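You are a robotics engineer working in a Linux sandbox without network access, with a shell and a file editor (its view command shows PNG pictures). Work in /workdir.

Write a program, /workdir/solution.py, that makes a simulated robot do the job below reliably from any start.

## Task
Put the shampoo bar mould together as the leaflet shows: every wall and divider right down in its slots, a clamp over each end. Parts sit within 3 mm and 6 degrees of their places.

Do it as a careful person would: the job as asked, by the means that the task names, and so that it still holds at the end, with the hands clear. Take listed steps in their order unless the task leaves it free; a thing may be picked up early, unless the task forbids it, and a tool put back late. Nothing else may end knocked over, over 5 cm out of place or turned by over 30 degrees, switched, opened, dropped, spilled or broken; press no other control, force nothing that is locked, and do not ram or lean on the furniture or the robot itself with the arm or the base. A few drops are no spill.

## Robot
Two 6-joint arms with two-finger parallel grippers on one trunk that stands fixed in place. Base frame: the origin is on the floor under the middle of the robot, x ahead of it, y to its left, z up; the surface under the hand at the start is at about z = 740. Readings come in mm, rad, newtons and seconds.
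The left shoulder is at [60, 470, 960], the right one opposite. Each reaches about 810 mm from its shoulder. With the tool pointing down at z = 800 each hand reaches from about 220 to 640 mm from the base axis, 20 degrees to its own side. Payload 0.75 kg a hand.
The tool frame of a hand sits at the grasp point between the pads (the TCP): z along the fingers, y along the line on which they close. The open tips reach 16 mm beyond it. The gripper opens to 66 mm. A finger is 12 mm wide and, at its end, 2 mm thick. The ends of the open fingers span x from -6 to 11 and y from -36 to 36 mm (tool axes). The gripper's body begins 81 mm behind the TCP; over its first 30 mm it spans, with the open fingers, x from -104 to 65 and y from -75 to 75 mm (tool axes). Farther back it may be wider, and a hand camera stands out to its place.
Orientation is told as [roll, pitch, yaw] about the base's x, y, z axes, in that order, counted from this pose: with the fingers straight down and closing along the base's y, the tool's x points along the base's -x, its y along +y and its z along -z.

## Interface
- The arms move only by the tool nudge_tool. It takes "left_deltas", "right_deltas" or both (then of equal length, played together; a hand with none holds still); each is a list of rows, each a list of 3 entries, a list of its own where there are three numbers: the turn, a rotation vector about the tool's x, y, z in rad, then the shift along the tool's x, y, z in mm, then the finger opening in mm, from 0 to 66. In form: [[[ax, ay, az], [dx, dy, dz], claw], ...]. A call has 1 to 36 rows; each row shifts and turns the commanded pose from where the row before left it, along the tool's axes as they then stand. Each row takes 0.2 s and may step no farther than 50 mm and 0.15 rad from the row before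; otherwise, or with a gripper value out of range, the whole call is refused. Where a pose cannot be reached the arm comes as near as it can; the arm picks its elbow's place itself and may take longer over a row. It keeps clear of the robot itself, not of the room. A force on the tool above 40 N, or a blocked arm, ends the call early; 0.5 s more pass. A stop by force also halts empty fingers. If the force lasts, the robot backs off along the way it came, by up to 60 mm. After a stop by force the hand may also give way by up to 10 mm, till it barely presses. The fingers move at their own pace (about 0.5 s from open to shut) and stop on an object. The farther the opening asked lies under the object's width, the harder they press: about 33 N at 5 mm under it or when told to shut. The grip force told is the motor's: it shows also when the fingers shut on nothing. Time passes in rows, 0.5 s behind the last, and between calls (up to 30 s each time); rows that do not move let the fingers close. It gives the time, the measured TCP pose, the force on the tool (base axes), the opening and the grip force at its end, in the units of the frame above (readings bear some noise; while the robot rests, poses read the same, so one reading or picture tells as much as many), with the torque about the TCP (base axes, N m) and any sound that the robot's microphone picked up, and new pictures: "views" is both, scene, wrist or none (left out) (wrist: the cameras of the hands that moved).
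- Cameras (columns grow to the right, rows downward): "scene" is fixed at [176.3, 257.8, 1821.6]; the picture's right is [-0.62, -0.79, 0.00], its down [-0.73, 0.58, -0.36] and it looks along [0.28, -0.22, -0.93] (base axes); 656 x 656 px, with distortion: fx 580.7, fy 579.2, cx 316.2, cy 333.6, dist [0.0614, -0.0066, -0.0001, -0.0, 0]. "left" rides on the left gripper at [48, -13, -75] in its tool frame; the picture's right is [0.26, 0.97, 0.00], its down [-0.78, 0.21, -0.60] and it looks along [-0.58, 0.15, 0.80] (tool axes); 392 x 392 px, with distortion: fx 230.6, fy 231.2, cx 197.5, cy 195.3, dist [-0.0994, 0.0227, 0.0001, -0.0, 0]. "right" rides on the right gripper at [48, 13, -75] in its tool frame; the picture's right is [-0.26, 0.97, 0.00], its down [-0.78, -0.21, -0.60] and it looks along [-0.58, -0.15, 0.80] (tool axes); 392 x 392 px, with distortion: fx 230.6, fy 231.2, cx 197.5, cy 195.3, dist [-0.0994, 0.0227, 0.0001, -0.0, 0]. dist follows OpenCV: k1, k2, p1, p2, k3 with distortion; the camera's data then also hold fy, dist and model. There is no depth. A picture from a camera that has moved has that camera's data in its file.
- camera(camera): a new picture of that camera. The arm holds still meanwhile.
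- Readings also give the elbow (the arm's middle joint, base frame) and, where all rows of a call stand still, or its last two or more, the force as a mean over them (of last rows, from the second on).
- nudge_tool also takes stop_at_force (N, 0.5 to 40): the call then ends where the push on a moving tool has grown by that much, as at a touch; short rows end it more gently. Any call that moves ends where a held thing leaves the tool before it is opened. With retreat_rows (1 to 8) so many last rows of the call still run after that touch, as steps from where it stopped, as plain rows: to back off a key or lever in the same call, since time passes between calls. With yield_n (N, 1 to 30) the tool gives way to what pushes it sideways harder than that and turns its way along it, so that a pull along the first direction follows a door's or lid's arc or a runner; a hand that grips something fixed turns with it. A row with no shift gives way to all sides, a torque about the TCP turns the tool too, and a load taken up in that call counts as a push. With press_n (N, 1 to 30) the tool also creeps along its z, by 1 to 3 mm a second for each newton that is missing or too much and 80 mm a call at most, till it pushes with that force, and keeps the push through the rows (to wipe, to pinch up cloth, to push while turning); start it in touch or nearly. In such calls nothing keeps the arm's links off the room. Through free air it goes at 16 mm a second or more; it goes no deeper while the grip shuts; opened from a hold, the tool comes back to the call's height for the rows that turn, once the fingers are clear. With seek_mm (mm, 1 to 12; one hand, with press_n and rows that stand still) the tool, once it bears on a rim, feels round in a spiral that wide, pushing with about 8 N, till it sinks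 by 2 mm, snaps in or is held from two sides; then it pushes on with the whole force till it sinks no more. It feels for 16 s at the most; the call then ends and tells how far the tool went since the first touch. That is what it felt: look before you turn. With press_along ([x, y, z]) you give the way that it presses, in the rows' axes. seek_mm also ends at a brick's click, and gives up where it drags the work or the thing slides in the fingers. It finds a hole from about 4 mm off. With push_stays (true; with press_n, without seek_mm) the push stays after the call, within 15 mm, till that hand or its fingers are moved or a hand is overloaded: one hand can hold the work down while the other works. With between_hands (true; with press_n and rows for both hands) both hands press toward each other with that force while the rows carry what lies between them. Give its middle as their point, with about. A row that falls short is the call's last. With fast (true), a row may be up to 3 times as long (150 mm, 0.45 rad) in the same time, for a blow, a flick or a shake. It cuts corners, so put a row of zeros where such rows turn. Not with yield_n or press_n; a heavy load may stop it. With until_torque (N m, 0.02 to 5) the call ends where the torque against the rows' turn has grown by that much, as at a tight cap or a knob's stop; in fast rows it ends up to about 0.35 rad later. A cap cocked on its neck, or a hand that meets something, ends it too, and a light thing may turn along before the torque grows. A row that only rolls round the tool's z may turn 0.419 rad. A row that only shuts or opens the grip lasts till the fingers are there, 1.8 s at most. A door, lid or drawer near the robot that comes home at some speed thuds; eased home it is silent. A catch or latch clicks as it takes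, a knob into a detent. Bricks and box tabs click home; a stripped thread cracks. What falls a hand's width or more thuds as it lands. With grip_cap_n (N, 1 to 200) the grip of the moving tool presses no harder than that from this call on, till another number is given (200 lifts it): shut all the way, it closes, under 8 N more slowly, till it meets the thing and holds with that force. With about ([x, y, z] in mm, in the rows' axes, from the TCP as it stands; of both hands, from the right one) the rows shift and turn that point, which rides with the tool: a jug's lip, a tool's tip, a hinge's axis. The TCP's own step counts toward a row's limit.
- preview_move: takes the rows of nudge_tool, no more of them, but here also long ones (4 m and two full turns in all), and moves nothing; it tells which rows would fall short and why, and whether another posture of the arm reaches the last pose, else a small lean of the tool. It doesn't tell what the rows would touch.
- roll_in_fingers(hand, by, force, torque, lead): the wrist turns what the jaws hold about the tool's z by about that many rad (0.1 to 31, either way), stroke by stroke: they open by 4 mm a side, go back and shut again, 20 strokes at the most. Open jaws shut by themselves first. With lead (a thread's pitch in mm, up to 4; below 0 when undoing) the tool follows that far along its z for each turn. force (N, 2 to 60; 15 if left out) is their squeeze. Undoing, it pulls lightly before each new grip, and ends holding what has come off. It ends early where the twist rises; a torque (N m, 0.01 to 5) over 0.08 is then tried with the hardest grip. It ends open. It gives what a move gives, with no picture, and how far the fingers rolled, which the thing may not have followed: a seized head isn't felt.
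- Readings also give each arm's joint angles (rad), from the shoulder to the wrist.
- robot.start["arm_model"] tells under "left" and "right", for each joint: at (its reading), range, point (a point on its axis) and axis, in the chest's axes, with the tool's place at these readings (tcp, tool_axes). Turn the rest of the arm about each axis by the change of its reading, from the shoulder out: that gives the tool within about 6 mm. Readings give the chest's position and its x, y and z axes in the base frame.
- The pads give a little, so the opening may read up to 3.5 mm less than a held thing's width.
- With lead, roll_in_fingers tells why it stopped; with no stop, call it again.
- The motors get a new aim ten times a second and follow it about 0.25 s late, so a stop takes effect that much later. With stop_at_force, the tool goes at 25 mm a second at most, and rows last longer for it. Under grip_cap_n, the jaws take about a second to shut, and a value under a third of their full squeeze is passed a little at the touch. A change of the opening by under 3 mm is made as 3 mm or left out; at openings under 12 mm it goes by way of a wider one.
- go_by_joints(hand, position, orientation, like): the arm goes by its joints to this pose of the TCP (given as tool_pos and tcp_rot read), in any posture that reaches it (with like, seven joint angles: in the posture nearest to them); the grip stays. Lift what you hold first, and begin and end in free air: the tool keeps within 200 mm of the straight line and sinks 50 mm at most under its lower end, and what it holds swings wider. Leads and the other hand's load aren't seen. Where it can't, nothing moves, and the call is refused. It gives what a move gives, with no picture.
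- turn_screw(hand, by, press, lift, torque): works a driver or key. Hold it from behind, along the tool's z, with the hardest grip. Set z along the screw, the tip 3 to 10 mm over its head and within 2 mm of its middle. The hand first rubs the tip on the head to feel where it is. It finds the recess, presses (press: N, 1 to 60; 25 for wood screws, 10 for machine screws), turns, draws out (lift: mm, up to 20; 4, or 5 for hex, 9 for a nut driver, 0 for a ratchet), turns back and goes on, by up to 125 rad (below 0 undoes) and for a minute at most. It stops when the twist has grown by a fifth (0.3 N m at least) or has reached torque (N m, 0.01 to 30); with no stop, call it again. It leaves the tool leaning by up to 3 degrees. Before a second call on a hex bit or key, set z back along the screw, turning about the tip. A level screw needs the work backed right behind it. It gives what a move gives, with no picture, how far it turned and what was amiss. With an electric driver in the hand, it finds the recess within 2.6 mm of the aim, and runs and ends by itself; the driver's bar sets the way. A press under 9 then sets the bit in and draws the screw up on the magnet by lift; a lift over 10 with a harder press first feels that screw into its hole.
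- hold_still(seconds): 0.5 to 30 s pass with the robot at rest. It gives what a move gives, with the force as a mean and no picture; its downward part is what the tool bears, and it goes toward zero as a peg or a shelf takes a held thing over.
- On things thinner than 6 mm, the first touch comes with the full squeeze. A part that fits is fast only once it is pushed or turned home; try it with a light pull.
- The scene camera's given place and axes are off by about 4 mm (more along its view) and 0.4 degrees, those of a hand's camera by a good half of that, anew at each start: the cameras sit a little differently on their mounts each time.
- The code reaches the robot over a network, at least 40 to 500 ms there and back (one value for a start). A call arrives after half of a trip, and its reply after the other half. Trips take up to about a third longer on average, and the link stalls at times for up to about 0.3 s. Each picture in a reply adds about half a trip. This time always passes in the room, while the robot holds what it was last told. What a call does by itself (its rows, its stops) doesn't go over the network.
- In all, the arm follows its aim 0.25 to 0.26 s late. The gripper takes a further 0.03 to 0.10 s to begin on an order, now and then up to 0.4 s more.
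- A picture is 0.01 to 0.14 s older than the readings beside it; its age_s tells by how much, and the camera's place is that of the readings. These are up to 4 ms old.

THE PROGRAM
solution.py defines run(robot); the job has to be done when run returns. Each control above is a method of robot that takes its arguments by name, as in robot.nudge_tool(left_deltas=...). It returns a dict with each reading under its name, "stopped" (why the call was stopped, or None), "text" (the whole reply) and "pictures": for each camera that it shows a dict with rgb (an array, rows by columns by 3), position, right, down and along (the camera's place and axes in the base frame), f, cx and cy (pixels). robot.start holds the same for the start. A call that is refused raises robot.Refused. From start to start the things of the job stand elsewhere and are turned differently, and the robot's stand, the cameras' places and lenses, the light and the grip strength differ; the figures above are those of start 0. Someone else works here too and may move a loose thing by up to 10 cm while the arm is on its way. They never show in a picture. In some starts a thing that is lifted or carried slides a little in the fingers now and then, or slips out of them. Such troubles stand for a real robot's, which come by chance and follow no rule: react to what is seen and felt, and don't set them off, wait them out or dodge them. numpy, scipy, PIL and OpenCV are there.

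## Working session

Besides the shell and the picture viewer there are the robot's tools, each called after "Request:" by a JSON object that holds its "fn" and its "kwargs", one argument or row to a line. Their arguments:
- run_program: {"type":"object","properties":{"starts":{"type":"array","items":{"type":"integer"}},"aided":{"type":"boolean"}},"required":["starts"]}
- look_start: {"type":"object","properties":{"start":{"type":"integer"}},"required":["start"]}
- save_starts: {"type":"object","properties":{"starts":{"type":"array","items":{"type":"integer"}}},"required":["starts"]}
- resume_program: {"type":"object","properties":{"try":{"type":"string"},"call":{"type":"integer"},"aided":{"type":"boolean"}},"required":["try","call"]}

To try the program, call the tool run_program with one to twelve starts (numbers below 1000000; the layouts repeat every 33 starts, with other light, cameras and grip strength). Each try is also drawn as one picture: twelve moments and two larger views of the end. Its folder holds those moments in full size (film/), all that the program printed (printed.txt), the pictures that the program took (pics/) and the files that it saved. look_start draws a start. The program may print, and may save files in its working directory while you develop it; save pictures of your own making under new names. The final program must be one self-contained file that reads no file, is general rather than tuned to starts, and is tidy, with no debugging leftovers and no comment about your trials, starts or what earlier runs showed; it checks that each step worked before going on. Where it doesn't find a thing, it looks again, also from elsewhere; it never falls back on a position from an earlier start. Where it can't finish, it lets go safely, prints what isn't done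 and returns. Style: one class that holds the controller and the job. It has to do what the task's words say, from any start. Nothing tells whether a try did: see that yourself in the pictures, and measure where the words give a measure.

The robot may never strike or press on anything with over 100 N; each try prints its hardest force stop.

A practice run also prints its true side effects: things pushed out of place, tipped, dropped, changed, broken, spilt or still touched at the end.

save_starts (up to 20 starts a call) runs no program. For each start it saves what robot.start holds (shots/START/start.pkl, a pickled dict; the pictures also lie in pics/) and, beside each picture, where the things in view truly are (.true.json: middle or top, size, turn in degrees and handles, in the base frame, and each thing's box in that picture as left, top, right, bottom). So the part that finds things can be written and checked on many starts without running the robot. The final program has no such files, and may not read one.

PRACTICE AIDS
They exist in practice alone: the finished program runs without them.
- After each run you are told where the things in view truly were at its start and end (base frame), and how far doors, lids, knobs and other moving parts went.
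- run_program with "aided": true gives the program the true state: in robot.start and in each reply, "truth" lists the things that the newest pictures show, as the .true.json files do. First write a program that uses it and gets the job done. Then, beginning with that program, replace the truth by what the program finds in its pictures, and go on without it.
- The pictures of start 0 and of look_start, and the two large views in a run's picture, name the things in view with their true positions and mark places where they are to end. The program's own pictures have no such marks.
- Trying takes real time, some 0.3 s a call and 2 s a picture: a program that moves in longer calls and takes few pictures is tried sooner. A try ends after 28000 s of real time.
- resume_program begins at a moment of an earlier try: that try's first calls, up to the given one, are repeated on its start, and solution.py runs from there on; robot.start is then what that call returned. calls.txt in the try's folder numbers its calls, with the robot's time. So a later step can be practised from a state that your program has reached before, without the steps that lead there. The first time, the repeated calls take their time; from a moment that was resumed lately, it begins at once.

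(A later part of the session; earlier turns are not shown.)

View /workdir/v/m.png

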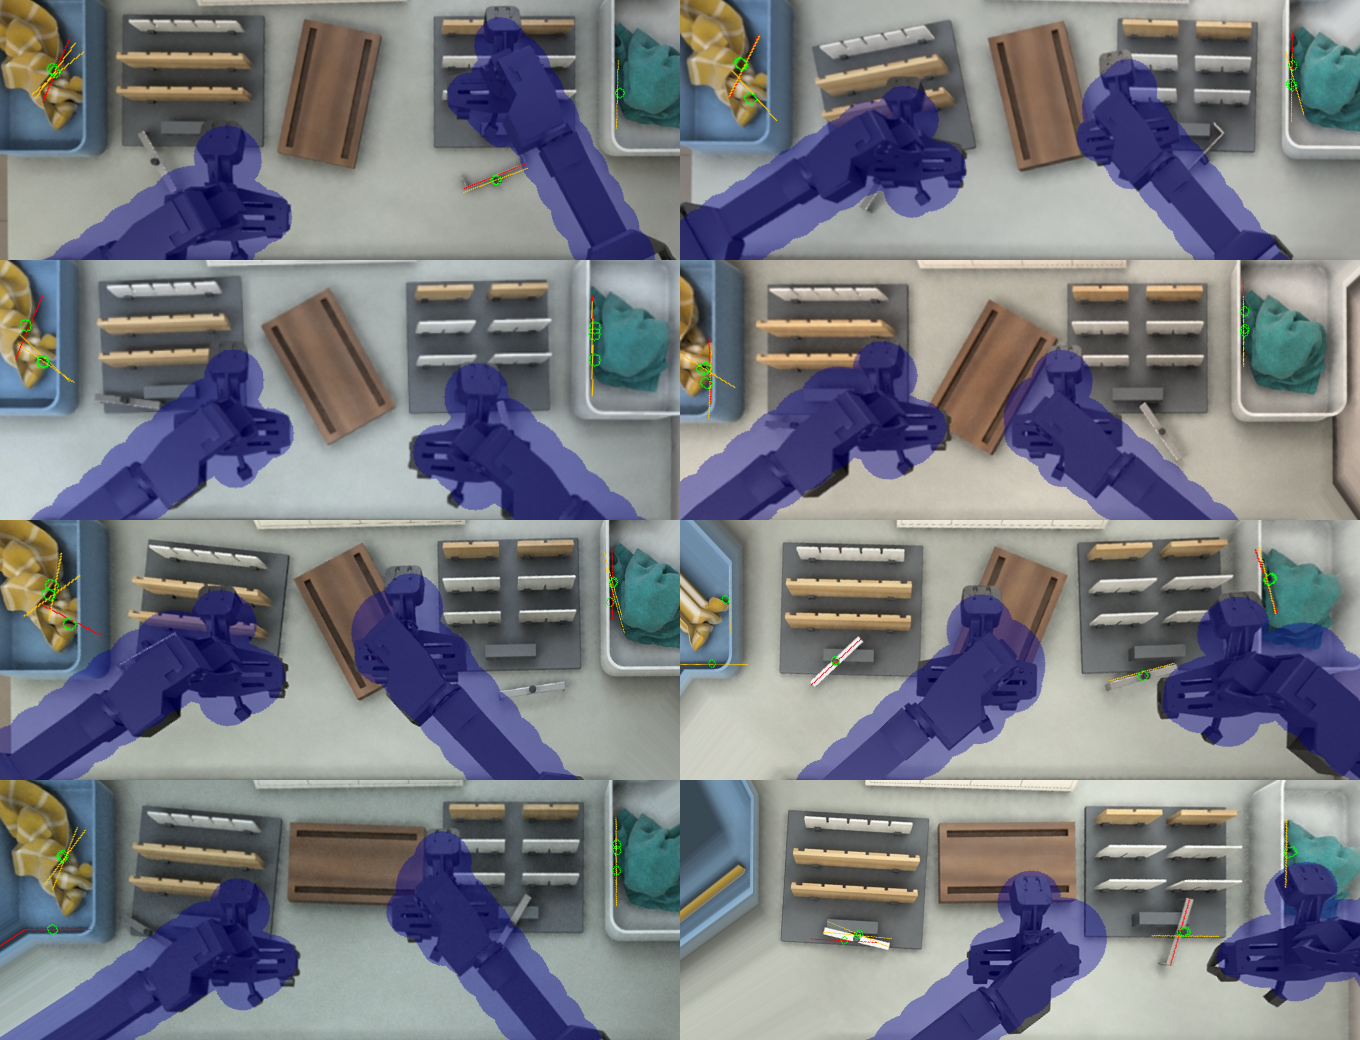

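```bash
cd /workdir && ls -la . src && cat build.py && wc -l src/*.py
```

```text
.:
total 240
drwxr-xr-x  8 agent agent  4096 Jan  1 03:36 .
drwxr-xr-x 22 root  root   4096 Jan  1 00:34 ..
-rw-r--r--  1 agent agent   946 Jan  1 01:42 an1.py
-rw-r--r--  1 agent agent   820 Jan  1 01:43 an2.py
-rw-r--r--  1 agent agent   671 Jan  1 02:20 an3.py
-rw-r--r--  1 agent agent  1058 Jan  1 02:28 an4.py
-rw-r--r--  1 agent agent   292 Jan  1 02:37 build.py
-rw-r--r--  1 agent agent 59396 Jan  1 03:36 core.py
-rw-r--r--  1 agent agent   779 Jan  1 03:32 dd.py
-rw-r--r--  1 agent agent  2098 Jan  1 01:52 dev.py
-rw-r--r--  1 agent agent  1480 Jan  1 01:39 kin.py
-rw-r--r--  1 agent agent  1470 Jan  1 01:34 lib0.py
-rw-r--r--  1 agent agent   654 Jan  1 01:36 mont.py
drwxr-xr-x  2 agent agent  4096 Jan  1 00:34 pics
-rw-r--r--  1 agent agent  1342 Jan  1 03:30 replay.py
drwxr-xr-x 21 agent agent  4096 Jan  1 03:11 runs
drwxr-xr-x 42 agent agent  4096 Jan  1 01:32 shots
-rw-r--r--  1 agent agent   401 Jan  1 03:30 sm.py
-rw-r--r--  1 agent agent 59396 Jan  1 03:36 solution.py
drwxr-xr-x  2 agent agent  4096 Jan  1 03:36 src
drwxr-xr-x  3 agent agent  4096 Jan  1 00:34 start0
-rw-r--r--  1 agent agent   804 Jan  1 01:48 t1.py
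-rw-r--r--  1 agent agent  1708 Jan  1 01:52 t2.py
-rw-r--r--  1 agent agent  1228 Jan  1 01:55 t3.py
-rw-r--r--  1 agent agent   862 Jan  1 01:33 tab.py
-rw-r--r--  1 agent agent  1755 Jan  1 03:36 tfind.py
drwxr-xr-x  2 agent agent  4096 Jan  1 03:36 v
-rw-r--r--  1 agent agent 12066 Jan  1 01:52 vis.py
-rw-r--r--  1 agent agent  1355 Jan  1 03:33 zoom.py

src:
total 84
drwxr-xr-x 2 agent agent  4096 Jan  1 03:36 .
drwxr-xr-x 8 agent agent  4096 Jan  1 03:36 ..
-rw-r--r-- 1 agent agent  1639 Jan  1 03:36 a_geom.py
-rw-r--r-- 1 agent agent  3742 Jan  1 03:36 b_arm.py
-rw-r--r-- 1 agent agent  6591 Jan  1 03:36 c_parts.py
-rw-r--r-- 1 agent agent 13147 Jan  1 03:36 d_vis.py
-rw-r--r-- 1 agent agent 10235 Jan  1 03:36 e_motion.py
-rw-r--r-- 1 agent agent  4174 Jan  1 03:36 f_find.py
-rw-r--r-- 1 agent agent 12787 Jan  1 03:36 g_job.py
-rw-r--r-- 1 agent agent  7081 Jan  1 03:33 z_dev.py
import sys,glob
files=sorted(glob.glob('/workdir/src/[a-y]_*.py'))
s=''.join(open(f).read() for f in files)
open('/workdir/core.py','w').write(s+open('/workdir/src/z_dev.py').read())
open('/workdir/solution.py','w').write(s if 'final' in sys.argv else s+open('/workdir/src/z_dev.py').read())
   72 src/a_geom.py
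   89 src/b_arm.py
  119 src/c_parts.py
  241 src/d_vis.py
  187 src/e_motion.py
   71 src/f_find.py
  213 src/g_job.py
  115 src/z_dev.py
 1107 total
```

```bash
cd /workdir && cat src/a_geom.py src/b_arm.py src/c_parts.py
```

```text
"""Puts the shampoo bar mould together.

Lengths are in mm and angles in rad. Poses are 4 x 4 matrices. The things on the bench are box models whose
edges are fitted to the pictures; the arms are steered in joint space, where their play can be allowed for.
"""
import itertools
from types import SimpleNamespace as NS

import cv2
import numpy as np
from scipy.linalg import block_diag
from scipy.spatial.transform import Rotation


# ---------------------------------------------------------------- poses

def rot(v):
    return cv2.Rodrigues(np.asarray(v, float))[0]


def rotvec(R):
    return Rotation.from_matrix(R).as_rotvec()


def frame(p=(0, 0, 0), r=(0, 0, 0)):
    """The pose at the place p, turned by the matrix or rotation vector r."""
    T, r = np.eye(4), np.asarray(r, float)
    T[:3, :3] = r if r.ndim == 2 else rot(r)
    T[:3, 3] = p
    return T


def flat(x, y, z, yaw=0.0):
    return frame((x, y, z), (0, 0, yaw))


def yaw_of(T):
    return np.arctan2(T[1, 0], T[0, 0])


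def wrap(angle, period=2 * np.pi):
    return (angle + period / 2) % period - period / 2


def inv(T):
    return frame(-T[:3, :3].T @ T[:3, 3], T[:3, :3].T)


def apply(T, points):
    return np.asarray(points, float) @ T[:3, :3].T + T[:3, 3]


def twist(d):
    return frame(d[:3], d[3:])


def untwist(T):
    return np.r_[T[:3, 3], rotvec(T[:3, :3])]


def blend(A, B, share):
    return A @ twist(share * untwist(inv(A) @ B))


def shifted(T, shift):
    return frame(T[:3, 3] + shift, T[:3, :3])


def turned(point, turn):
    """The motion that turns about a point."""
    return frame(point, turn) @ frame(-np.asarray(point, float))


# ---------------------------------------------------------------- arms

HANDS = ('left', 'right')
SIDE = {'left': 1, 'right': -1}
OTHER = {'left': 'right', 'right': 'left'}
UPPER_ARM, FOREARM, HAND = np.array([59.55, 0, 300]), 300.0, 199.7
JOINT_RANGE = np.array([[-3.0, -1.75, 0.23, -1.5, 0.2, -3.0], [3.0, 1.215, 3.0, 1.5, 2.17, 3.0]])
COMMAND_RANGE = np.array([[-3.04, -1.8, 0.205, -3.0, 0.1, -3.04], [3.04, 1.2205, 3.1, 3.0, 2.19, 3.04]])
JOINT_PLAY = np.array([2.8, 15, 7.5, 2.5, 2.5, 3]) * 1e-3
FINGERS_DOWN = np.diag([-1.0, 1, -1])
FINGER_TIP = 16.0
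TRAVEL_Z = 905.0
# Balls (x, y, z, radius) that enclose a hand and its cameras.
HAND_BALLS = np.array([(0, 0, -5, 38), (0, 0, -50, 55), (-70, 0, -100, 42), (40, 0, -95, 35), (0, 45, -95, 35),
                       (0, -45, -95, 35), (0, 0, -150, 55), (0, 0, -200, 45)], float)


def shoulder(hand):
    return np.array([60, 470 * SIDE[hand], 960.0])


def forward(hand, q):
    s = -SIDE[hand]
    waist, forearm = rot((0, 0, s * q[0])), rot((0, q[1] + q[2], 0))
    wrist = shoulder(hand) + waist @ (rot((0, q[1], 0)) @ UPPER_ARM + FOREARM * forearm[:, 2])
    R = waist @ forearm @ rot((0, 0, s * q[3])) @ rot((0, q[4], 0)) @ rot((0, 0, s * q[5]))
    return frame(wrist + HAND * R[:, 2], R)


def wrist_of(T):
    return T[:3, 3] - HAND * T[:3, 2]


def arm_balls(hand, T):
    """Balls that enclose the whole arm with its tool at T."""
    q = inverse(hand, T)
    elbow = shoulder(hand) + rot((0, 0, -SIDE[hand] * q[0])) @ rot((0, q[1], 0)) @ UPPER_ARM
    links = np.vstack([np.linspace(shoulder(hand), elbow, 9), np.linspace(elbow, wrist_of(T), 9)])
    return np.vstack([np.c_[links, np.full(len(links), 52)], np.c_[apply(T, HAND_BALLS[:, :3]), HAND_BALLS[:, 3]]])


def bearing(hand, T):
    return np.arctan2(*(T[:3, 3] - shoulder(hand))[1::-1])


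def inverse(hand, T):
    """The joint angles for a tool pose, elbow up; beyond its reach the arm points that way."""
    s, upper = -SIDE[hand], np.linalg.norm(UPPER_ARM)
    x, y, z = wrist_of(T) - shoulder(hand)
    bend = np.arccos(np.clip((x * x + y * y + z * z - upper ** 2 - FOREARM ** 2) / (2 * upper * FOREARM), -1, 1))
    pitch = np.arctan2(np.hypot(x, y), z) - np.arctan2(FOREARM * np.sin(bend), upper + FOREARM * np.cos(bend))
    kink, waist = np.arctan2(UPPER_ARM[0], UPPER_ARM[2]), np.arctan2(y, x)
    W = (rot((0, 0, waist)) @ rot((0, pitch + bend, 0))).T @ T[:3, :3]
    return np.array([s * waist, pitch - kink, bend + kink, s * np.arctan2(W[1, 2], W[0, 2]),
                     np.arccos(np.clip(W[2, 2], -1, 1)), s * np.arctan2(W[2, 1], -W[2, 0])])


def joint_room(q):
    """How far the joints are from their nearest limit."""
    return min((q - JOINT_RANGE[0]).min(), (JOINT_RANGE[1] - q).min())


def joint_rates(hand, q):
    """How the tool shifts and turns with each joint."""
    back = inv(forward(hand, q))
    return np.stack([untwist(back @ forward(hand, q + 1e-4 * e)) / 1e-4 for e in np.eye(6)], 1)


def usual_sag(q):
    """By how much the command differs from the reading of joints that bear the arm's weight."""
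    return np.array([0, -0.028 * np.sin(q[1] + 0.2), -0.008, 0, 0, 0])


def pose_distance(A, B):
    d = untwist(inv(A) @ B)
    return np.linalg.norm(d[:3]) + 100 * np.linalg.norm(d[3:])


def strain(q):
    """A cost for postures near the limits, where the arm is hard to steer finely."""
    room = joint_room(q)
    return 100.0 - room if room < 0.03 else 4 * max(0, 0.25 - room) + 2 * max(0, 0.8 - q[2]) + 2 * max(0, 0.55 - q[4])


def hold(tips, lean):
    """The tool's pose with its fingertips at a point, closing along y and leaning toward -x, where its camera is."""
    return frame(tips, (0, -lean, 0)) @ frame(r=FINGERS_DOWN) @ frame((0, 0, -FINGER_TIP))


# ---------------------------------------------------------------- the things

TABLE_Z = 740.0
TABLE, BROWN, TAN, WHITE, BOARD, STEEL, BLACK = range(7)
# Each material's lightness, red against blue, and green against both, as logarithms.
COLOURS = np.array([[0, .03, .04], [-.6, .75, -.04], [-.05, .75, .1], [.15, .03, 0], [-.9, -.08, 0], [0, 0, 0], [-1.5, 0, 0]])
OPPONENT = np.array([[.33, .34, .33], [1, 0, -1], [-.5, 1, -.5]])


def inside(boxes, points):
    return ((points[..., None, :] > boxes[:, 0]) & (points[..., None, :] < boxes[:, 1])).all(-1).any(-1)


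def shape(boxes, materials, step=1.5):
    """A union of boxes (x0, x1, y0, y1, z0, z1), with points along its outer edges. Black boxes stand for round things."""
    boxes, materials = np.array(boxes, float).reshape(-1, 3, 2).transpose(0, 2, 1), np.broadcast_to(materials, len(boxes))
    points, along, lines, eye = [np.zeros((0, 3))], [np.zeros((0, 3))], [], np.eye(3)
    for (lo, hi), a in itertools.product(boxes[materials != BLACK], range(3)):
        b, c = (a + 1) % 3, (a + 2) % 3
        count = max(1, round((hi[a] - lo[a]) / step))
        for u, v in itertools.product((lo[b], hi[b]), (lo[c], hi[c])):
            X = np.outer(lo[a] + (np.arange(count) + .5) / count * (hi[a] - lo[a]) + 1e-3, eye[a]) + u * eye[b] + v * eye[c]
            filled = sum(inside(boxes, X + .1 * (s * eye[b] + t * eye[c])).astype(int) for s in (-1, 1) for t in (-1, 1))
            points.append(X[filled % 2 == 1])
            along.append(np.tile(eye[a], (len(points[-1]), 1)))
            lines += [(a, u, v)] * len(points[-1])
    return NS(boxes=boxes, materials=materials, points=np.vstack(points), along=np.vstack(along),
              line=np.unique(np.reshape(lines, (-1, 3)), axis=0, return_inverse=True)[1].ravel(), step=step)


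def lands(length, slots, y, z):
    """The boxes between slots (middle, width) across a plate, which are wider at their upper mouth."""
    boxes = []
    for flare, heights in ((0, (z[0], z[1] - 2.5)), (1.8, (z[1] - 2.5, z[1]))):
        xs = [-length / 2] + [middle + s * (width + flare) / 2 for middle, width in slots for s in (-1, 1)] + [length / 2]
        boxes += [(a, b, *y, *heights) for a, b in zip(xs[::2], xs[1::2])]
    return boxes


def part_kind(size, boxes, materials, depth, leads, offsets, grip=19):
    """A kind of part: how deep it goes in, how far each end leads as it enters, and where it may be gripped."""
    return NS(length=size[0], thick=size[1], height=size[2], shape=shape(boxes, materials), depth=depth, leads=leads,
              offsets=offsets, grip=grip)


DIVIDERS_AT, ENDS_AT, SIDES_AT = (-60, -20, 20, 60), 105, 56
THIN_SLOTS = [(x, 4.7) for x in DIVIDERS_AT]
# A part's x runs along it and its z is up; the slots of a wall face its +y.
SIDE_WALL = part_kind((240, 12, 62), [(-120, 120, -6, 1, -31, 31)]
                      + lands(240, [(-ENDS_AT, 10.7)] + THIN_SLOTS + [(ENDS_AT, 10.7)], (1, 6), (-31, 31)),
                      TAN, depth=12, leads=(-2.0, 1.2), offsets=(0, 40, -40))
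END_WALL = part_kind((108, 10, 50), [(-54, 54, -5, 0, -25, 25)] + lands(108, [(0, 4.7)], (0, 5), (-25, 25)),
                     TAN, depth=50, leads=(-1.2, 1.2), offsets=(0, 14, 26, -14, -26))
LONG_DIVIDER = part_kind((209, 4, 50), [(-104.5, 104.5, -2, 2, -25, -1)] + lands(209, THIN_SLOTS, (-2, 2), (-1, 25)),
                         WHITE, depth=50, leads=(-1.8, 1.0), offsets=(0, 40, -40))
SHORT_DIVIDER = part_kind((109, 4, 62), [(-54.5, 54.5, -2, 2, -5.5, 31), (-54.5, -2.35, -2, 2, -31, -5.5),
                                         (2.35, 54.5, -2, 2, -31, -5.5)],
                          WHITE, depth=50, leads=(-1.5, 1.5), offsets=(16, 26, -16, -26))
CLAMP = part_kind((134, 14, 46), [(-66.5, 66.5, -7, 7, 4, 8), (-66.5, -63, -7, 7, -23, 4), (63, 66.5, -7, 7, -23, 4),
                                  (-6.5, 6.5, -6.5, 6.5, 8, 23)],
                  [STEEL, STEEL, STEEL, BLACK], depth=27, leads=(1.5, -1.2), offsets=(0,), grip=14.5)
KNOB = np.array([0, 0, 15.5])

BASE = shape([(-135, 135, -78, 78, 0, 12), (-135, 135, -48.8, 48.8, 12, 24)]
             + [(-135, 135, y, y + 14.8, 12, 24) for y in (-78, 63.2)]
             + [(x, x + 14, y, y + 14.4, 12, 24) for x in (-135, 121) for y in (-63.2, 48.8)], BROWN)
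RIM_AT, RIM_WIDTH = 70.2, 15.6
PARTS_BOARD = shape([(-142.5, 142.5, -132.5, 132.5, 0, 9), (-48, 48, -111, -89, 9, 38)], BOARD)
# The holders of a board; its y runs away from the robot.
HOLDERS = {'left': [(SIDE_WALL, 0, -35), (SIDE_WALL, 0, 30), (LONG_DIVIDER, 0, 100)],
           'right': [(END_WALL, x, 100) for x in (-72, 72)] + [(SHORT_DIVIDER, x, y) for y in (-35, 30) for x in (-72, 72)]}
# The leaflet's steps: the hand, the kind of part, and the poses on the base of which it is to take one.
STEPS = ([('left', SIDE_WALL, [flat(0, s * SIDES_AT, 43, np.pi * (s > 0))]) for s in (1, -1)]
         + [('right', END_WALL, [flat(s * ENDS_AT, 0, 49, s * np.pi / 2)]) for s in (1, -1)]
         + [('left', LONG_DIVIDER, [flat(0, 0, 49, yaw) for yaw in (0, np.pi)])]
         + [('right', SHORT_DIVIDER, [flat(x, 0, 55, s * np.pi / 2) for s in (1, -1)]) for x in DIVIDERS_AT[::-1]]
         + [(hand, CLAMP, [flat(-SIDE[hand] * ENDS_AT, 0, 70, s * np.pi / 2) for s in (1, -1)]) for hand in HANDS[::-1]])
# A part enters tilted, with one corner this much lower than the other, since the slots have no lead-in along it.
STAGGER = 7.0


def gripper(opening):
    """Roughly what a hand hides."""
    fingers = [(-7, 9, *sorted((s * opening / 2, s * (opening / 2 + thick))), z - 27, z)
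               for s in (-1, 1) for thick, z in ((10, 16), (25, -11), (36, -38))]
    return shape(fingers + [(-104, 65, -45, 45, -220, -78), (-30, 30, -70, 70, -110, -65)], BLACK)


def body(shape_, local, parent=None, **more):
    return NS(shape=shape_, local=local, parent=parent, **more)


def world(b):
    return b.local if b.parent is None else world(b.parent) @ b.local


def attach(b, parent):
    b.local, b.parent = world(b) if parent is None else inv(world(parent)) @ world(b), parent


def root(b):
    return b if b.parent is None else root(b.parent)


def loose(shape_, **more):
    """A body that stands free on the bench and has yet to be found."""
    return body(shape_, np.eye(4), found=False, doubt=5.0, missed=[], **more)


def level_freedom(b, shift, turn):
    """The twists of a body that slides about on the bench."""
    back = world(b)[:3, :3].T
    return block_diag(shift * back[:, :2], turn * back[:, 2:])


def rides_on(b, carrier):
    return b is not None and (b is carrier or rides_on(b.parent, carrier))
```

```bash
cd /workdir && cat src/d_vis.py src/e_motion.py
```

```text
# ---------------------------------------------------------------- seeing

FINGER_OPENINGS = (4, 30, 66)
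# The two fingers in the left hand's picture at those openings; the right hand's picture is its mirror image.
FINGER_OUTLINES = np.array([
    [[(-9, 400), (-9, 180), (50, 163), (198, 141), (196, 160), (144, 400)],
     [(207, 400), (201, 162), (208, 145), (330, 226), (400, 236), (400, 400)]],
    [[(-9, 400), (-9, 154), (25, 160), (166, 134), (166, 152), (74, 400)],
     [(250, 400), (229, 173), (238, 152), (360, 232), (400, 238), (400, 400)]],
    [[(-9, 400), (-9, 135), (10, 133), (122, 123), (122, 148), (10, 400)],
     [(304, 400), (266, 182), (277, 163), (380, 220), (400, 220), (400, 400)]]], float)


LINE_POINTS, LINE_POWER = 10, 0.6


def project(picture, X):
    xy = X[..., :2] / np.maximum(X[..., 2:], 1e-3)
    r2 = np.minimum((xy * xy).sum(-1, keepdims=True), 3.0)
    k1, k2 = picture['dist'][:2]
    return xy * (1 + r2 * (k1 + r2 * k2)) * [picture['f'], picture['fy']] + [picture['cx'], picture['cy']]


def unproject(picture, uv):
    xy = seen = (uv - [picture['cx'], picture['cy']]) / [picture['f'], picture['fy']]
    k1, k2 = picture['dist'][:2]
    for _ in range(8):
        r2 = (xy * xy).sum(-1, keepdims=True)
        xy = seen / (1 + r2 * (k1 + r2 * k2))
    return np.concatenate([xy, np.ones_like(xy[..., :1])], -1)


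def camera_pose(picture):
    U, _, V = np.linalg.svd(np.array([picture['right'], picture['down'], picture['along']], float).T)
    return frame(picture['position'], U @ V)


def make_view(picture, camera, hand=None, opening=0.0):
    """A picture with its camera's body and with a mask over the hand's own fingers."""
    mask = np.zeros(picture['rgb'].shape[:2], np.uint8)
    if hand:
        outlines = np.tensordot([np.interp(opening, FINGER_OPENINGS, e) for e in np.eye(3)], FINGER_OUTLINES, 1)
        if hand == 'right':
            outlines[..., 0] = 2 * picture['cx'] - outlines[..., 0]
        for outline in outlines:
            cv2.fillPoly(mask, [outline.round().astype(np.int32)], 1)
        mask = cv2.dilate(mask, np.ones((9, 9), np.uint8))
    return NS(picture=picture, camera=camera, image=picture['rgb'].astype(np.float32), mask=mask.astype(np.float32))


def sample(image, uv):
    grid = uv.reshape(len(uv), -1, 2).astype(np.float32)
    values = cv2.remap(image, grid[..., 0], grid[..., 1], cv2.INTER_LINEAR, borderMode=cv2.BORDER_REPLICATE)
    return values.reshape(uv.shape[:-1] + image.shape[2:])


def cast(origin, rays, bodies):
    """What each ray meets first: how far along it, the material, the face's normal and the body's index."""
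    far = np.where(rays[:, 2] < -1e-6, (TABLE_Z - 6 - origin[2]) / np.minimum(rays[:, 2], -1e-6), 1e6)
    material, normal, owner = np.full(len(rays), TABLE), np.tile([0., 0, 1], (len(rays), 1)), np.full(len(rays), -1)
    for i, b in enumerate(bodies):
        T = world(b)
        boxes, d = b.shape.boxes - apply(inv(T), origin), rays @ T[:3, :3]
        rate = 1 / np.where(np.abs(d) < 1e-9, 1e-9, d)
        t1, t2 = boxes[:, 0].min(0) * rate, boxes[:, 1].max(0) * rate
        k = np.flatnonzero(np.maximum(np.minimum(t1, t2).max(1), 0) < np.maximum(t1, t2).min(1))
        t1, t2 = boxes[:, 0] * rate[k, None], boxes[:, 1] * rate[k, None]
        entry = np.minimum(t1, t2)
        near = entry.max(2)
        near[(near > np.maximum(t1, t2).min(2)) | (near < 0)] = np.inf
        n = np.flatnonzero(near.min(1) < far[k])
        k, box = k[n], near[n].argmin(1)
        axis = entry[n, box].argmax(1)
        far[k], material[k], owner[k] = near[n, box], b.shape.materials[box], i
        normal[k] = -T[:3, :3].T[axis] * np.sign(d[k, axis])[:, None]
    return far, material, normal, owner


def visible_edges(view, bodies, spacing=3.0):
    """Points on the model edges that a view should show, with the change of colour to expect across each."""
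    picture, camera = view.picture, world(view.camera)
    to_camera, eye, size = inv(camera), camera[:3, 3], np.array(view.mask.shape[::-1])
    X, along, owner, line = [], [], [], []
    for i, b in enumerate(bodies):
        T = world(b)
        P, A = apply(T, b.shape.points), b.shape.along @ T[:3, :3].T
        C = apply(to_camera, P)
        uv = project(picture, C)
        keep = (C[:, 2] > 15) & (np.hypot(C[:, 0], C[:, 1]) < 1.6 * C[:, 2]) & (uv > 4).all(1) & (uv < size - 5).all(1)
        pixels = np.linalg.norm(project(picture, apply(to_camera, P + A * b.shape.step)) - uv, axis=1)
        k = np.flatnonzero(keep & (np.arange(len(P)) * .618034 % 1 < pixels / spacing))
        k = k[view.mask[tuple(uv[k].round().astype(int).T[::-1])] == 0]
        X.append(P[k])
        along.append(A[k])
        owner.append(np.full(len(k), i))
        line.append(b.shape.line[k] + 1000 * i)
    X, along, owner, line = np.vstack(X), np.vstack(along), np.concatenate(owner), np.concatenate(line)
    k = cast(eye, X - eye, bodies)[0] > 1 - 1.0 / np.linalg.norm(X - eye, axis=1)
    X, along, owner, line = X[k], along[k], owner[k], line[k]
    C = apply(to_camera, X)
    uv = project(picture, C)
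    tangent = project(picture, apply(to_camera, X + .5 * along)) - uv
    across = tangent[:, ::-1] * [1, -1] / (np.linalg.norm(tangent, axis=1, keepdims=True) + 1e-9)
    rays1, rays2 = [unproject(picture, uv + s * across) @ camera[:3, :3].T for s in (-1.2, 1.2)]
    (far1, m1, n1, o1), (far2, m2, n2, o2) = cast(eye, rays1, bodies), cast(eye, rays2, bodies)
    alike = (m1 == m2) & (np.abs((n1 * n2).sum(1)) > .9)
    drop = ((rays1 * far1[:, None] - rays2 * far2[:, None]) * n1).sum(1) * alike
    k = (~alike | (np.abs(drop) > 2)) & (np.minimum(far1, far2) > .93 * C[:, 2]) & ((o1 == owner) | (o2 == owner))
    change = COLOURS[m2] - COLOURS[m1]
    change[:, 0] += .3 * (np.abs(n2[:, 2]) - np.abs(n1[:, 2]) - np.sign(drop))
    # The points of one line share their errors, so a long line counts for less than its length.
    weight = np.minimum(1, LINE_POINTS / np.bincount(line[k], minlength=1)[line[k]]) ** LINE_POWER
    return NS(X=X[k], owner=owner[k], uv=uv[k], across=across[k], change=change[k], same=(m1 == m2)[k], weight=weight,
              shiny=((m1 == STEEL) | (m2 == STEEL))[k])


def log_colour(rgb):
    return np.log(rgb + 8) @ OPPONENT.T.astype(np.float32)


def edge_score(edges, step):
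    """How well changes of colour, some for each edge point, agree with what is expected there (0 to 1)."""
    expected = edges.change
    light, hue = step[..., 0], np.linalg.norm(expected[:, 1:], axis=1, keepdims=True)
    by_hue = np.einsum('nsk,nk->ns', step[..., 1:], expected[:, 1:]) / np.maximum(hue, .1)
    sure = np.clip(np.abs(expected[:, :1]) / .5, 0, 1) * np.where(edges.shiny, .3, 1)[:, None]
    by_light = np.abs(light) * np.where(light * expected[:, :1] > 0, 1, 1 - sure)
    neutral = np.exp(-(step[..., 1] / (.25 + .5 * np.abs(light))) ** 2) * np.where(edges.same, .6, 1)[:, None]
    return np.where(hue > .4, np.tanh(np.maximum(by_hue, 0) / .3), np.tanh(by_light / .25) * neutral)


def match_edges(view, edges, reach):
    """The likeliest picture edges within reach pixels across each model edge: their offsets and scores."""
    s = np.arange(-reach - 2, reach + 2.1, .5)
    tangent = edges.across[:, ::-1] * [1, -1]
    grid = (edges.uv[:, None, None] + s[:, None, None] * edges.across[:, None, None]
            + np.array([[-1.3], [0], [1.3]]) * tangent[:, None, None])
    rgb = sample(view.image, grid).mean(2)
    colour = log_colour(rgb)
    score = edge_score(edges, (colour[:, 8:] - colour[:, :-8] + colour[:, 6:-2] - colour[:, 2:-6]) / 2)
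    slope = np.linalg.norm(rgb[:, 5:-3] - rgb[:, 3:-5], axis=2)
    a, b, c = slope[:, :-2], slope[:, 1:-1], slope[:, 2:]
    peak = (b > a) & (b >= c) & (b > 4) & (sample(view.mask, grid[:, 5:-5, 1]) < .5)
    score = score[:, 1:-1] * peak
    offset = s[5:-5] + .25 * (a - c) / np.minimum(a - 2 * b + c, -1e-6) * peak
    best = np.argsort(-score, 1)[:, :3 + reach // 6]
    return np.take_along_axis(offset, best, 1), np.take_along_axis(score, best, 1)


def edge_rates(view, edges, bodies, movers):
    """How far each edge point moves in the picture for a small twist of each mover."""
    to_camera = inv(world(view.camera))
    G = np.stack([((project(view.picture, apply(to_camera, edges.X + .1 * d)) - edges.uv) * edges.across).sum(1) / .1
                  for d in np.eye(3)], 1)
    rates = []
    for mover in movers:
        T = world(mover)
        sign = np.array([rides_on(b, mover) for b in bodies], float)[edges.owner] - rides_on(view.camera, mover)
        rates.append(sign[:, None] * np.hstack([G @ T[:3, :3], np.cross(edges.X - T[:3, 3], G) @ T[:3, :3]]))
    return np.hstack(rates)


def fit(views, bodies, free, reaches=(14, 6, 3), starts=24):
    """Moves the free bodies, each given with the twists that are one standard deviation, until the model edges lie on the pictures'.

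    Each body is left with the number of its edge points that are in view (seen) and that were found (hits).
    """
    movers = [b for b, _ in free]
    sigma = block_diag(*[S[:, S.any(0)] for _, S in free])
    x, origins, rng = np.zeros(sigma.shape[1]), [b.local for b in movers], np.random.default_rng(0)
    for b in bodies:
        b.seen = b.hits = 0
    for reach in reaches:
        found = [(view, edges) for view in views for edges in [visible_edges(view, bodies)] if len(edges.X) > 2]
        if not found:
            return 0.0
        J = np.vstack([edge_rates(view, edges, bodies, movers) for view, edges in found]) @ sigma
        offset, score = map(np.vstack, zip(*[match_edges(view, edges, reach) for view, edges in found]))
        worth = np.concatenate([edges.weight for _, edges in found])
        d = np.vstack([np.zeros(len(x)), rng.normal(size=((starts - 1) * (reach > 4), len(x)))])
        d *= np.minimum(1, .5 * reach / (np.sqrt(((d @ J.T) ** 2).mean(1, keepdims=True)) + 1e-9))
        for width in np.geomspace(max(.7, reach / 4), .7, 9):
            miss = offset - (d @ J.T)[..., None]
            w = score * np.exp(-.5 * (miss / width) ** 2)
            total = w.sum(2)
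            weight = total / (total + .15) * score.max(1) * worth / max(width, .8) ** 2
            pull = (w * miss).sum(2) / (total + 1e-9) * weight
            H = (J.T * weight[:, None]) @ J + np.eye(len(x))
            d = d + np.linalg.solve(H, (pull @ J - x - d)[..., None])[..., 0]
        miss = offset - (d @ J.T)[..., None]
        merit = (score * np.exp(-.5 * miss ** 2)).max(2) @ worth - .5 * ((x + d) ** 2).sum(1)
        best = merit.argmax()
        x += d[best]
        for b, origin, step in zip(movers, origins, (sigma @ x).reshape(-1, 6)):
            b.local = origin @ twist(step)
    hit, owner = ((np.abs(miss[best]) < 1.3) & (score > .15)).any(1), np.concatenate([edges.owner for _, edges in found])
    for i, b in enumerate(bodies):
        b.seen, b.hits = int((owner == i).sum()), int(hit[owner == i].sum())
    return merit[best]



def pixels(view, X):
    return project(view.picture, apply(inv(world(view.camera)), X))


def knob_contrast(view, knobs):
    """How much darker the picture is at these places than round them (0 to 1)."""
    uv, middle = pixels(view, knobs), knobs.mean(0)
    radius = 7 * view.picture['f'] / np.linalg.norm(middle - world(view.camera)[:3, 3])
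    light = cv2.GaussianBlur(log_colour(view.image)[..., 0], (0, 0), .35 * radius)
    angles = np.arange(10) * np.pi / 5
    ring = sample(light, uv[:, None] + 1.9 * radius * np.stack([np.cos(angles), np.sin(angles)], 1))
    return np.tanh(np.maximum(ring - sample(light, uv[:, None]), 0) / .4).mean(1) * (sample(view.mask, uv[:, None])[:, 0] < .5)


def search(view, group, poses, zone, pitch, count):
    """The likeliest poses of a group's first body, tried in these poses all over a zone (x0, x1, y0, y1)."""
    thing, found = group[0], []
    places = np.mgrid[zone[0]:zone[1]:pitch, zone[2]:zone[3]:pitch, :1].reshape(3, -1).T.astype(np.float32)
    middle = places.mean(0)
    blur = .4 * pitch * view.picture['f'] / np.linalg.norm(middle + (0, 0, TABLE_Z) - world(view.camera)[:3, 3])
    colour = cv2.GaussianBlur(log_colour(view.image), (0, 0), blur)
    clear = cv2.copyMakeBorder(1 - view.mask[1:-1, 1:-1], 1, 1, 1, 1, cv2.BORDER_CONSTANT, value=0)
    for T in poses:
        thing.local = shifted(T, middle)
        edges = visible_edges(NS(**{**vars(view), 'mask': 0 * view.mask}), group, 2 + 5 * blur)
        if len(edges.X) < 8:
            continue
        uv, across = pixels(view, edges.X[:, None] + places - middle), (.7 + blur) * edges.across[:, None]
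        score = edges.weight @ (edge_score(edges, sample(colour, uv + across) - sample(colour, uv - across)) * sample(clear, uv))
        score /= edges.weight.sum()
        if thing.shape is CLAMP.shape:
            score *= knob_contrast(view, apply(T, KNOB) + places)
        found += [(score[k], shifted(T, places[k])) for k in np.argsort(-score)[:12]]
    best = []
    for _, T in sorted(found, key=lambda f: -f[0]):
        if len(best) < count and all(pose_distance(T, other) > 3 * pitch + 10 for other in best):
            best.append(T)
    return best

# ---------------------------------------------------------------- the controller and the job

class MouldBuilder:
    """Steers both arms and puts the mould together."""

    def __init__(self, robot):
        self.robot = robot
        self.reading = robot.start
        self.arms = {hand: self.new_arm(hand) for hand in HANDS}
        self.base, self.boards = loose(BASE, hand=None), {hand: loose(PARTS_BOARD, hand=hand) for hand in HANDS}
        self.parts = [loose(CLAMP.shape, kind=CLAMP, hand=hand, seat=None) for hand in HANDS]
        for hand in HANDS:
            self.parts += [body(kind.shape, flat(x, y, 9 + kind.height / 2), self.boards[hand], kind=kind, hand=hand, seat=None)
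                           for kind, x, y in HOLDERS[hand]]

    def new_arm(self, hand):
        read = self.read_pose(hand)
        tool = body(gripper(66), read, found=False)
        camera = body(None, inv(read) @ camera_pose(self.reading['pictures'][hand]), tool)
        return NS(tool=tool, camera=camera, held=None, claw=66.0, command=read, command_known=False,
                  lag=np.r_[np.zeros(6), JOINT_PLAY], lag_doubt=np.diag(np.r_[np.full(6, 8e-3), 0.2 * JOINT_PLAY] ** 2),
                  shift=np.zeros(3), turn=np.eye(3), sightings=[])

    # ------------------------------------------------------------ moving

    def read_pose(self, hand):
        R = Rotation.from_euler('xyz', self.reading[hand + '_tcp_rot']).as_matrix() @ FINGERS_DOWN
        return frame(self.reading[hand + '_tool_pos'], R)

    def pose(self, hand):
        """Where the tool truly is: its reading, put right by what the pictures have shown."""
        arm, T = self.arms[hand], self.read_pose(hand)
        return frame(T[:3, 3] + arm.shift, arm.turn @ T[:3, :3])

    def joints(self, hand, T):
        """The joint readings at which the tool is truly at T."""
        arm = self.arms[hand]
        return inverse(hand, frame(T[:3, 3] - arm.shift, arm.turn.T @ T[:3, :3]))

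    def send(self, hand, commands):
        """Plays commanded poses, and tells whether all of them were played."""
        arm, rows = self.arms[hand], []
        for T in commands:
            start, d = arm.command, untwist(inv(arm.command) @ T)
            count = int(max(np.linalg.norm(d[:3]) / 45, np.linalg.norm(d[3:]) / 0.14)) + 1
            for k in range(1, count + 1):
                goal = start @ twist(d * k / count)
                step = untwist(inv(arm.command) @ goal)
                rows.append([step[3:].tolist(), step[:3].tolist(), float(arm.claw)])
                arm.command = goal
        done = True
        while rows and done:
            self.reading, rows = self.robot.nudge_tool(**{hand + '_deltas': rows[:36]}), rows[36:]
            done = not self.reading['stopped'] and 'out of reach' not in self.reading['text']
        if not done:
            arm.command, arm.command_known = self.read_pose(hand), False
        arm.tool.local = self.pose(hand)
        return done

    def follow(self, hand, path, free=True):
        """Leads the joints through a path of readings. Each is commanded ahead by its sag and by its play."""
        arm = self.arms[hand]
        start = reached = inverse(hand, self.read_pose(hand))
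        aim, way, run, commands = inverse(hand, arm.command), np.zeros(6), np.zeros(6), []
        for q in path:
            moves = (np.abs(q - reached) > 7e-4) | ((q - reached) * way > 0)
            run = np.where(moves & ((q - reached) * way <= 0), 0, run) + moves * np.abs(q - reached)
            way = np.where(moves, np.sign(q - reached), way)
            sag = arm.lag[:6] + usual_sag(q)
            taut = np.where(moves, reached + sag + 0.8 * way * arm.lag[6:], aim)
            if ((taut - aim) * way).max() > 8e-3 and np.abs(q - reached).max() < 0.04:
                commands.append(np.where((taut - aim) * way > 0, taut, aim))
            reached, aim = np.where(moves, q, reached), np.where(moves, q + sag + way * arm.lag[6:], aim)
            commands.append(aim)
        done = self.send(hand, [forward(hand, np.clip(c, *COMMAND_RANGE)) for c in commands])
        if done and free:
            self.learn_lag(hand, start, way * (run > 3e-3))
        return done

    def learn_lag(self, hand, start, way):
        """One Kalman step on the sag and the play of the joints that have just slid in free air."""
        arm, q = self.arms[hand], inverse(hand, self.read_pose(hand))
        lag, moved = inverse(hand, arm.command) - q - usual_sag(q), way != 0
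        arm.lag_doubt += np.diag(np.repeat([1, 0.01], 6)) * (3e-4 + 0.006 * np.linalg.norm(q - start)) ** 2
        scatter = np.linalg.pinv(joint_rates(hand, q) / np.repeat([0.35, 2.3e-3], 3)[:, None])
        noise = (scatter @ scatter.T + 7e-4 ** 2 * np.eye(6))[np.ix_(moved, moved)]
        H = np.hstack([np.eye(6), np.diag(way)])[moved]
        gain = arm.lag_doubt @ H.T @ np.linalg.inv(H @ arm.lag_doubt @ H.T + noise)
        arm.lag += gain @ np.clip(lag[moved] - H @ arm.lag, -0.025, 0.025)
        arm.lag_doubt -= gain @ H @ arm.lag_doubt
        arm.lag[6:] = np.clip(arm.lag[6:], 0.4 * JOINT_PLAY, 2 * JOINT_PLAY)

    def line(self, hand, start, goals, step):
        """The joints along straight lines through true poses, about step mm apart."""
        path = []
        for goal in goals:
            d = untwist(inv(start) @ goal)
            count = int(max(np.linalg.norm(d[:3]), 200 * np.linalg.norm(d[3:])) / step) + 1
            path += [self.joints(hand, self.within_reach(hand, blend(start, goal, k / count))) for k in range(1, count + 1)]
            start = goal
        return path

    def glide(self, hand, *goals, step=8.0, free=True):
        return self.follow(hand, self.line(hand, self.pose(hand), goals, step), free)

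    def slide(self, hand, *shifts, step=3.0):
        """Shifts the command without turning it, which the arm follows best."""
        commands = [self.arms[hand].command]
        for shift in shifts:
            count = int(np.linalg.norm(shift) / step) + 1
            commands += [shifted(commands[-1], np.asarray(shift) * k / count) for k in range(1, count + 1)]
        return self.send(hand, commands[1:])

    def settle(self, hand, goal, heading=(0, 0, -1), points=((0, 0, 0),), within=0.6, tries=4):
        """Brings the given points of the tool over their goals, with the play taken up for a move along heading."""
        q = self.joints(hand, goal)
        run_up = 6e-3 * np.sign(self.joints(hand, shifted(goal, heading)) - q)
        for k in range(tries):
            self.follow(hand, self.line(hand, self.pose(hand), [goal], 8)[:-1] + [q - run_up, q - run_up / 2, q])
            miss = apply(self.pose(hand), points) - apply(goal, points)
            if np.linalg.norm(miss * [1, 1, 0.4], axis=1).max() < within * (1 + 0.2 * k):
                break

    def within_reach(self, hand, T):
        """The pose drawn toward the shoulder as far as the arm needs."""
        toward = (shoulder(hand) - wrist_of(T)) * [1, 1, 0]
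        for _ in range(150):
            q = self.joints(hand, T)
            if q[1] < JOINT_RANGE[1, 1] and q[2] > JOINT_RANGE[0, 2]:
                break
            T = shifted(T, toward / np.linalg.norm(toward))
        return T

    def travel(self, hand, goal):
        """Goes up, across above everything, and down to a pose."""
        arm = self.arms[hand]
        if arm.sightings:
            T, shift, turn = min(reversed(arm.sightings), key=lambda s: pose_distance(s[0], goal))
            swing = rot((0, 0, bearing(hand, goal) - bearing(hand, T)))
            arm.shift, arm.turn = swing @ shift, swing @ turn @ swing.T
        start = self.pose(hand)
        up, over = [self.within_reach(hand, shifted(T, (0, 0, max(0, TRAVEL_Z - T[2, 3])))) for T in (start, goal)]
        turn = wrap(np.arctan2(*over[1::-1, 1]) - np.arctan2(*up[1::-1, 1]))
        ways = [self.swing(hand, up, over, angle) for angle in (turn, turn - 2 * np.pi * np.sign(turn))]
        ways = [way for way in ways if min(map(joint_room, way)) > -0.02 and np.abs(np.diff(way, axis=0)).max() < 0.5]
        ends = self.joints(hand, up), self.joints(hand, over)
        across = ways[0] if ways else list(np.linspace(*ends, int(np.abs(ends[1] - ends[0]).max() / 0.08) + 2))
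        done = self.follow(hand, self.line(hand, start, [up], 20) + across)
        if done and not arm.command_known:
            self.go_by_joints(hand, across[-1])
        return done and self.glide(hand, goal, step=15)

    def swing(self, hand, start, goal, angle):
        """The joints for a straight move of the wrist while the hand turns by an angle about the vertical."""
        rest = rotvec(start[:3, :3].T @ rot((0, 0, -angle)) @ goal[:3, :3])
        span = max(np.linalg.norm(wrist_of(goal) - wrist_of(start)) / 28, abs(angle) / 0.11, np.linalg.norm(rest) / 0.08)
        path = []
        for share in (1 - np.cos(np.linspace(0, np.pi, int(1.3 * span) + 2))) / 2:
            R = rot((0, 0, share * angle)) @ start[:3, :3] @ rot(share * rest)
            wrist = wrist_of(start) * (1 - share) + wrist_of(goal) * share
            path.append(self.joints(hand, frame(wrist + HAND * R[:, 2], R)))
        return path

    def go_by_joints(self, hand, q):
        """Moves by an absolute command, after which the commanded pose is known."""
        arm, T = self.arms[hand], forward(hand, q)
        angles = Rotation.from_matrix(T[:3, :3] @ FINGERS_DOWN).as_euler('xyz')
        try:
            self.reading = self.robot.go_by_joints(hand=hand, position=T[:3, 3].tolist(), orientation=angles.tolist(),
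                                                   like=np.insert(q, 2, 0).tolist())
        except self.robot.Refused:
            return
        arm.command_known = not self.reading['stopped']
        arm.command = T if arm.command_known else self.read_pose(hand)
        arm.tool.local = self.pose(hand)

    def set_claw(self, hand, opening):
        arm = self.arms[hand]
        arm.claw = opening
        self.send(hand, [arm.command] * 2)
        return self.reading[hand + '_width']

    def park(self, hand):
        self.arms[hand].claw = 66.0
        self.travel(hand, flat(130, 170 * SIDE[hand], 970, -SIDE[hand] * 1.3) @ frame(r=FINGERS_DOWN))
```

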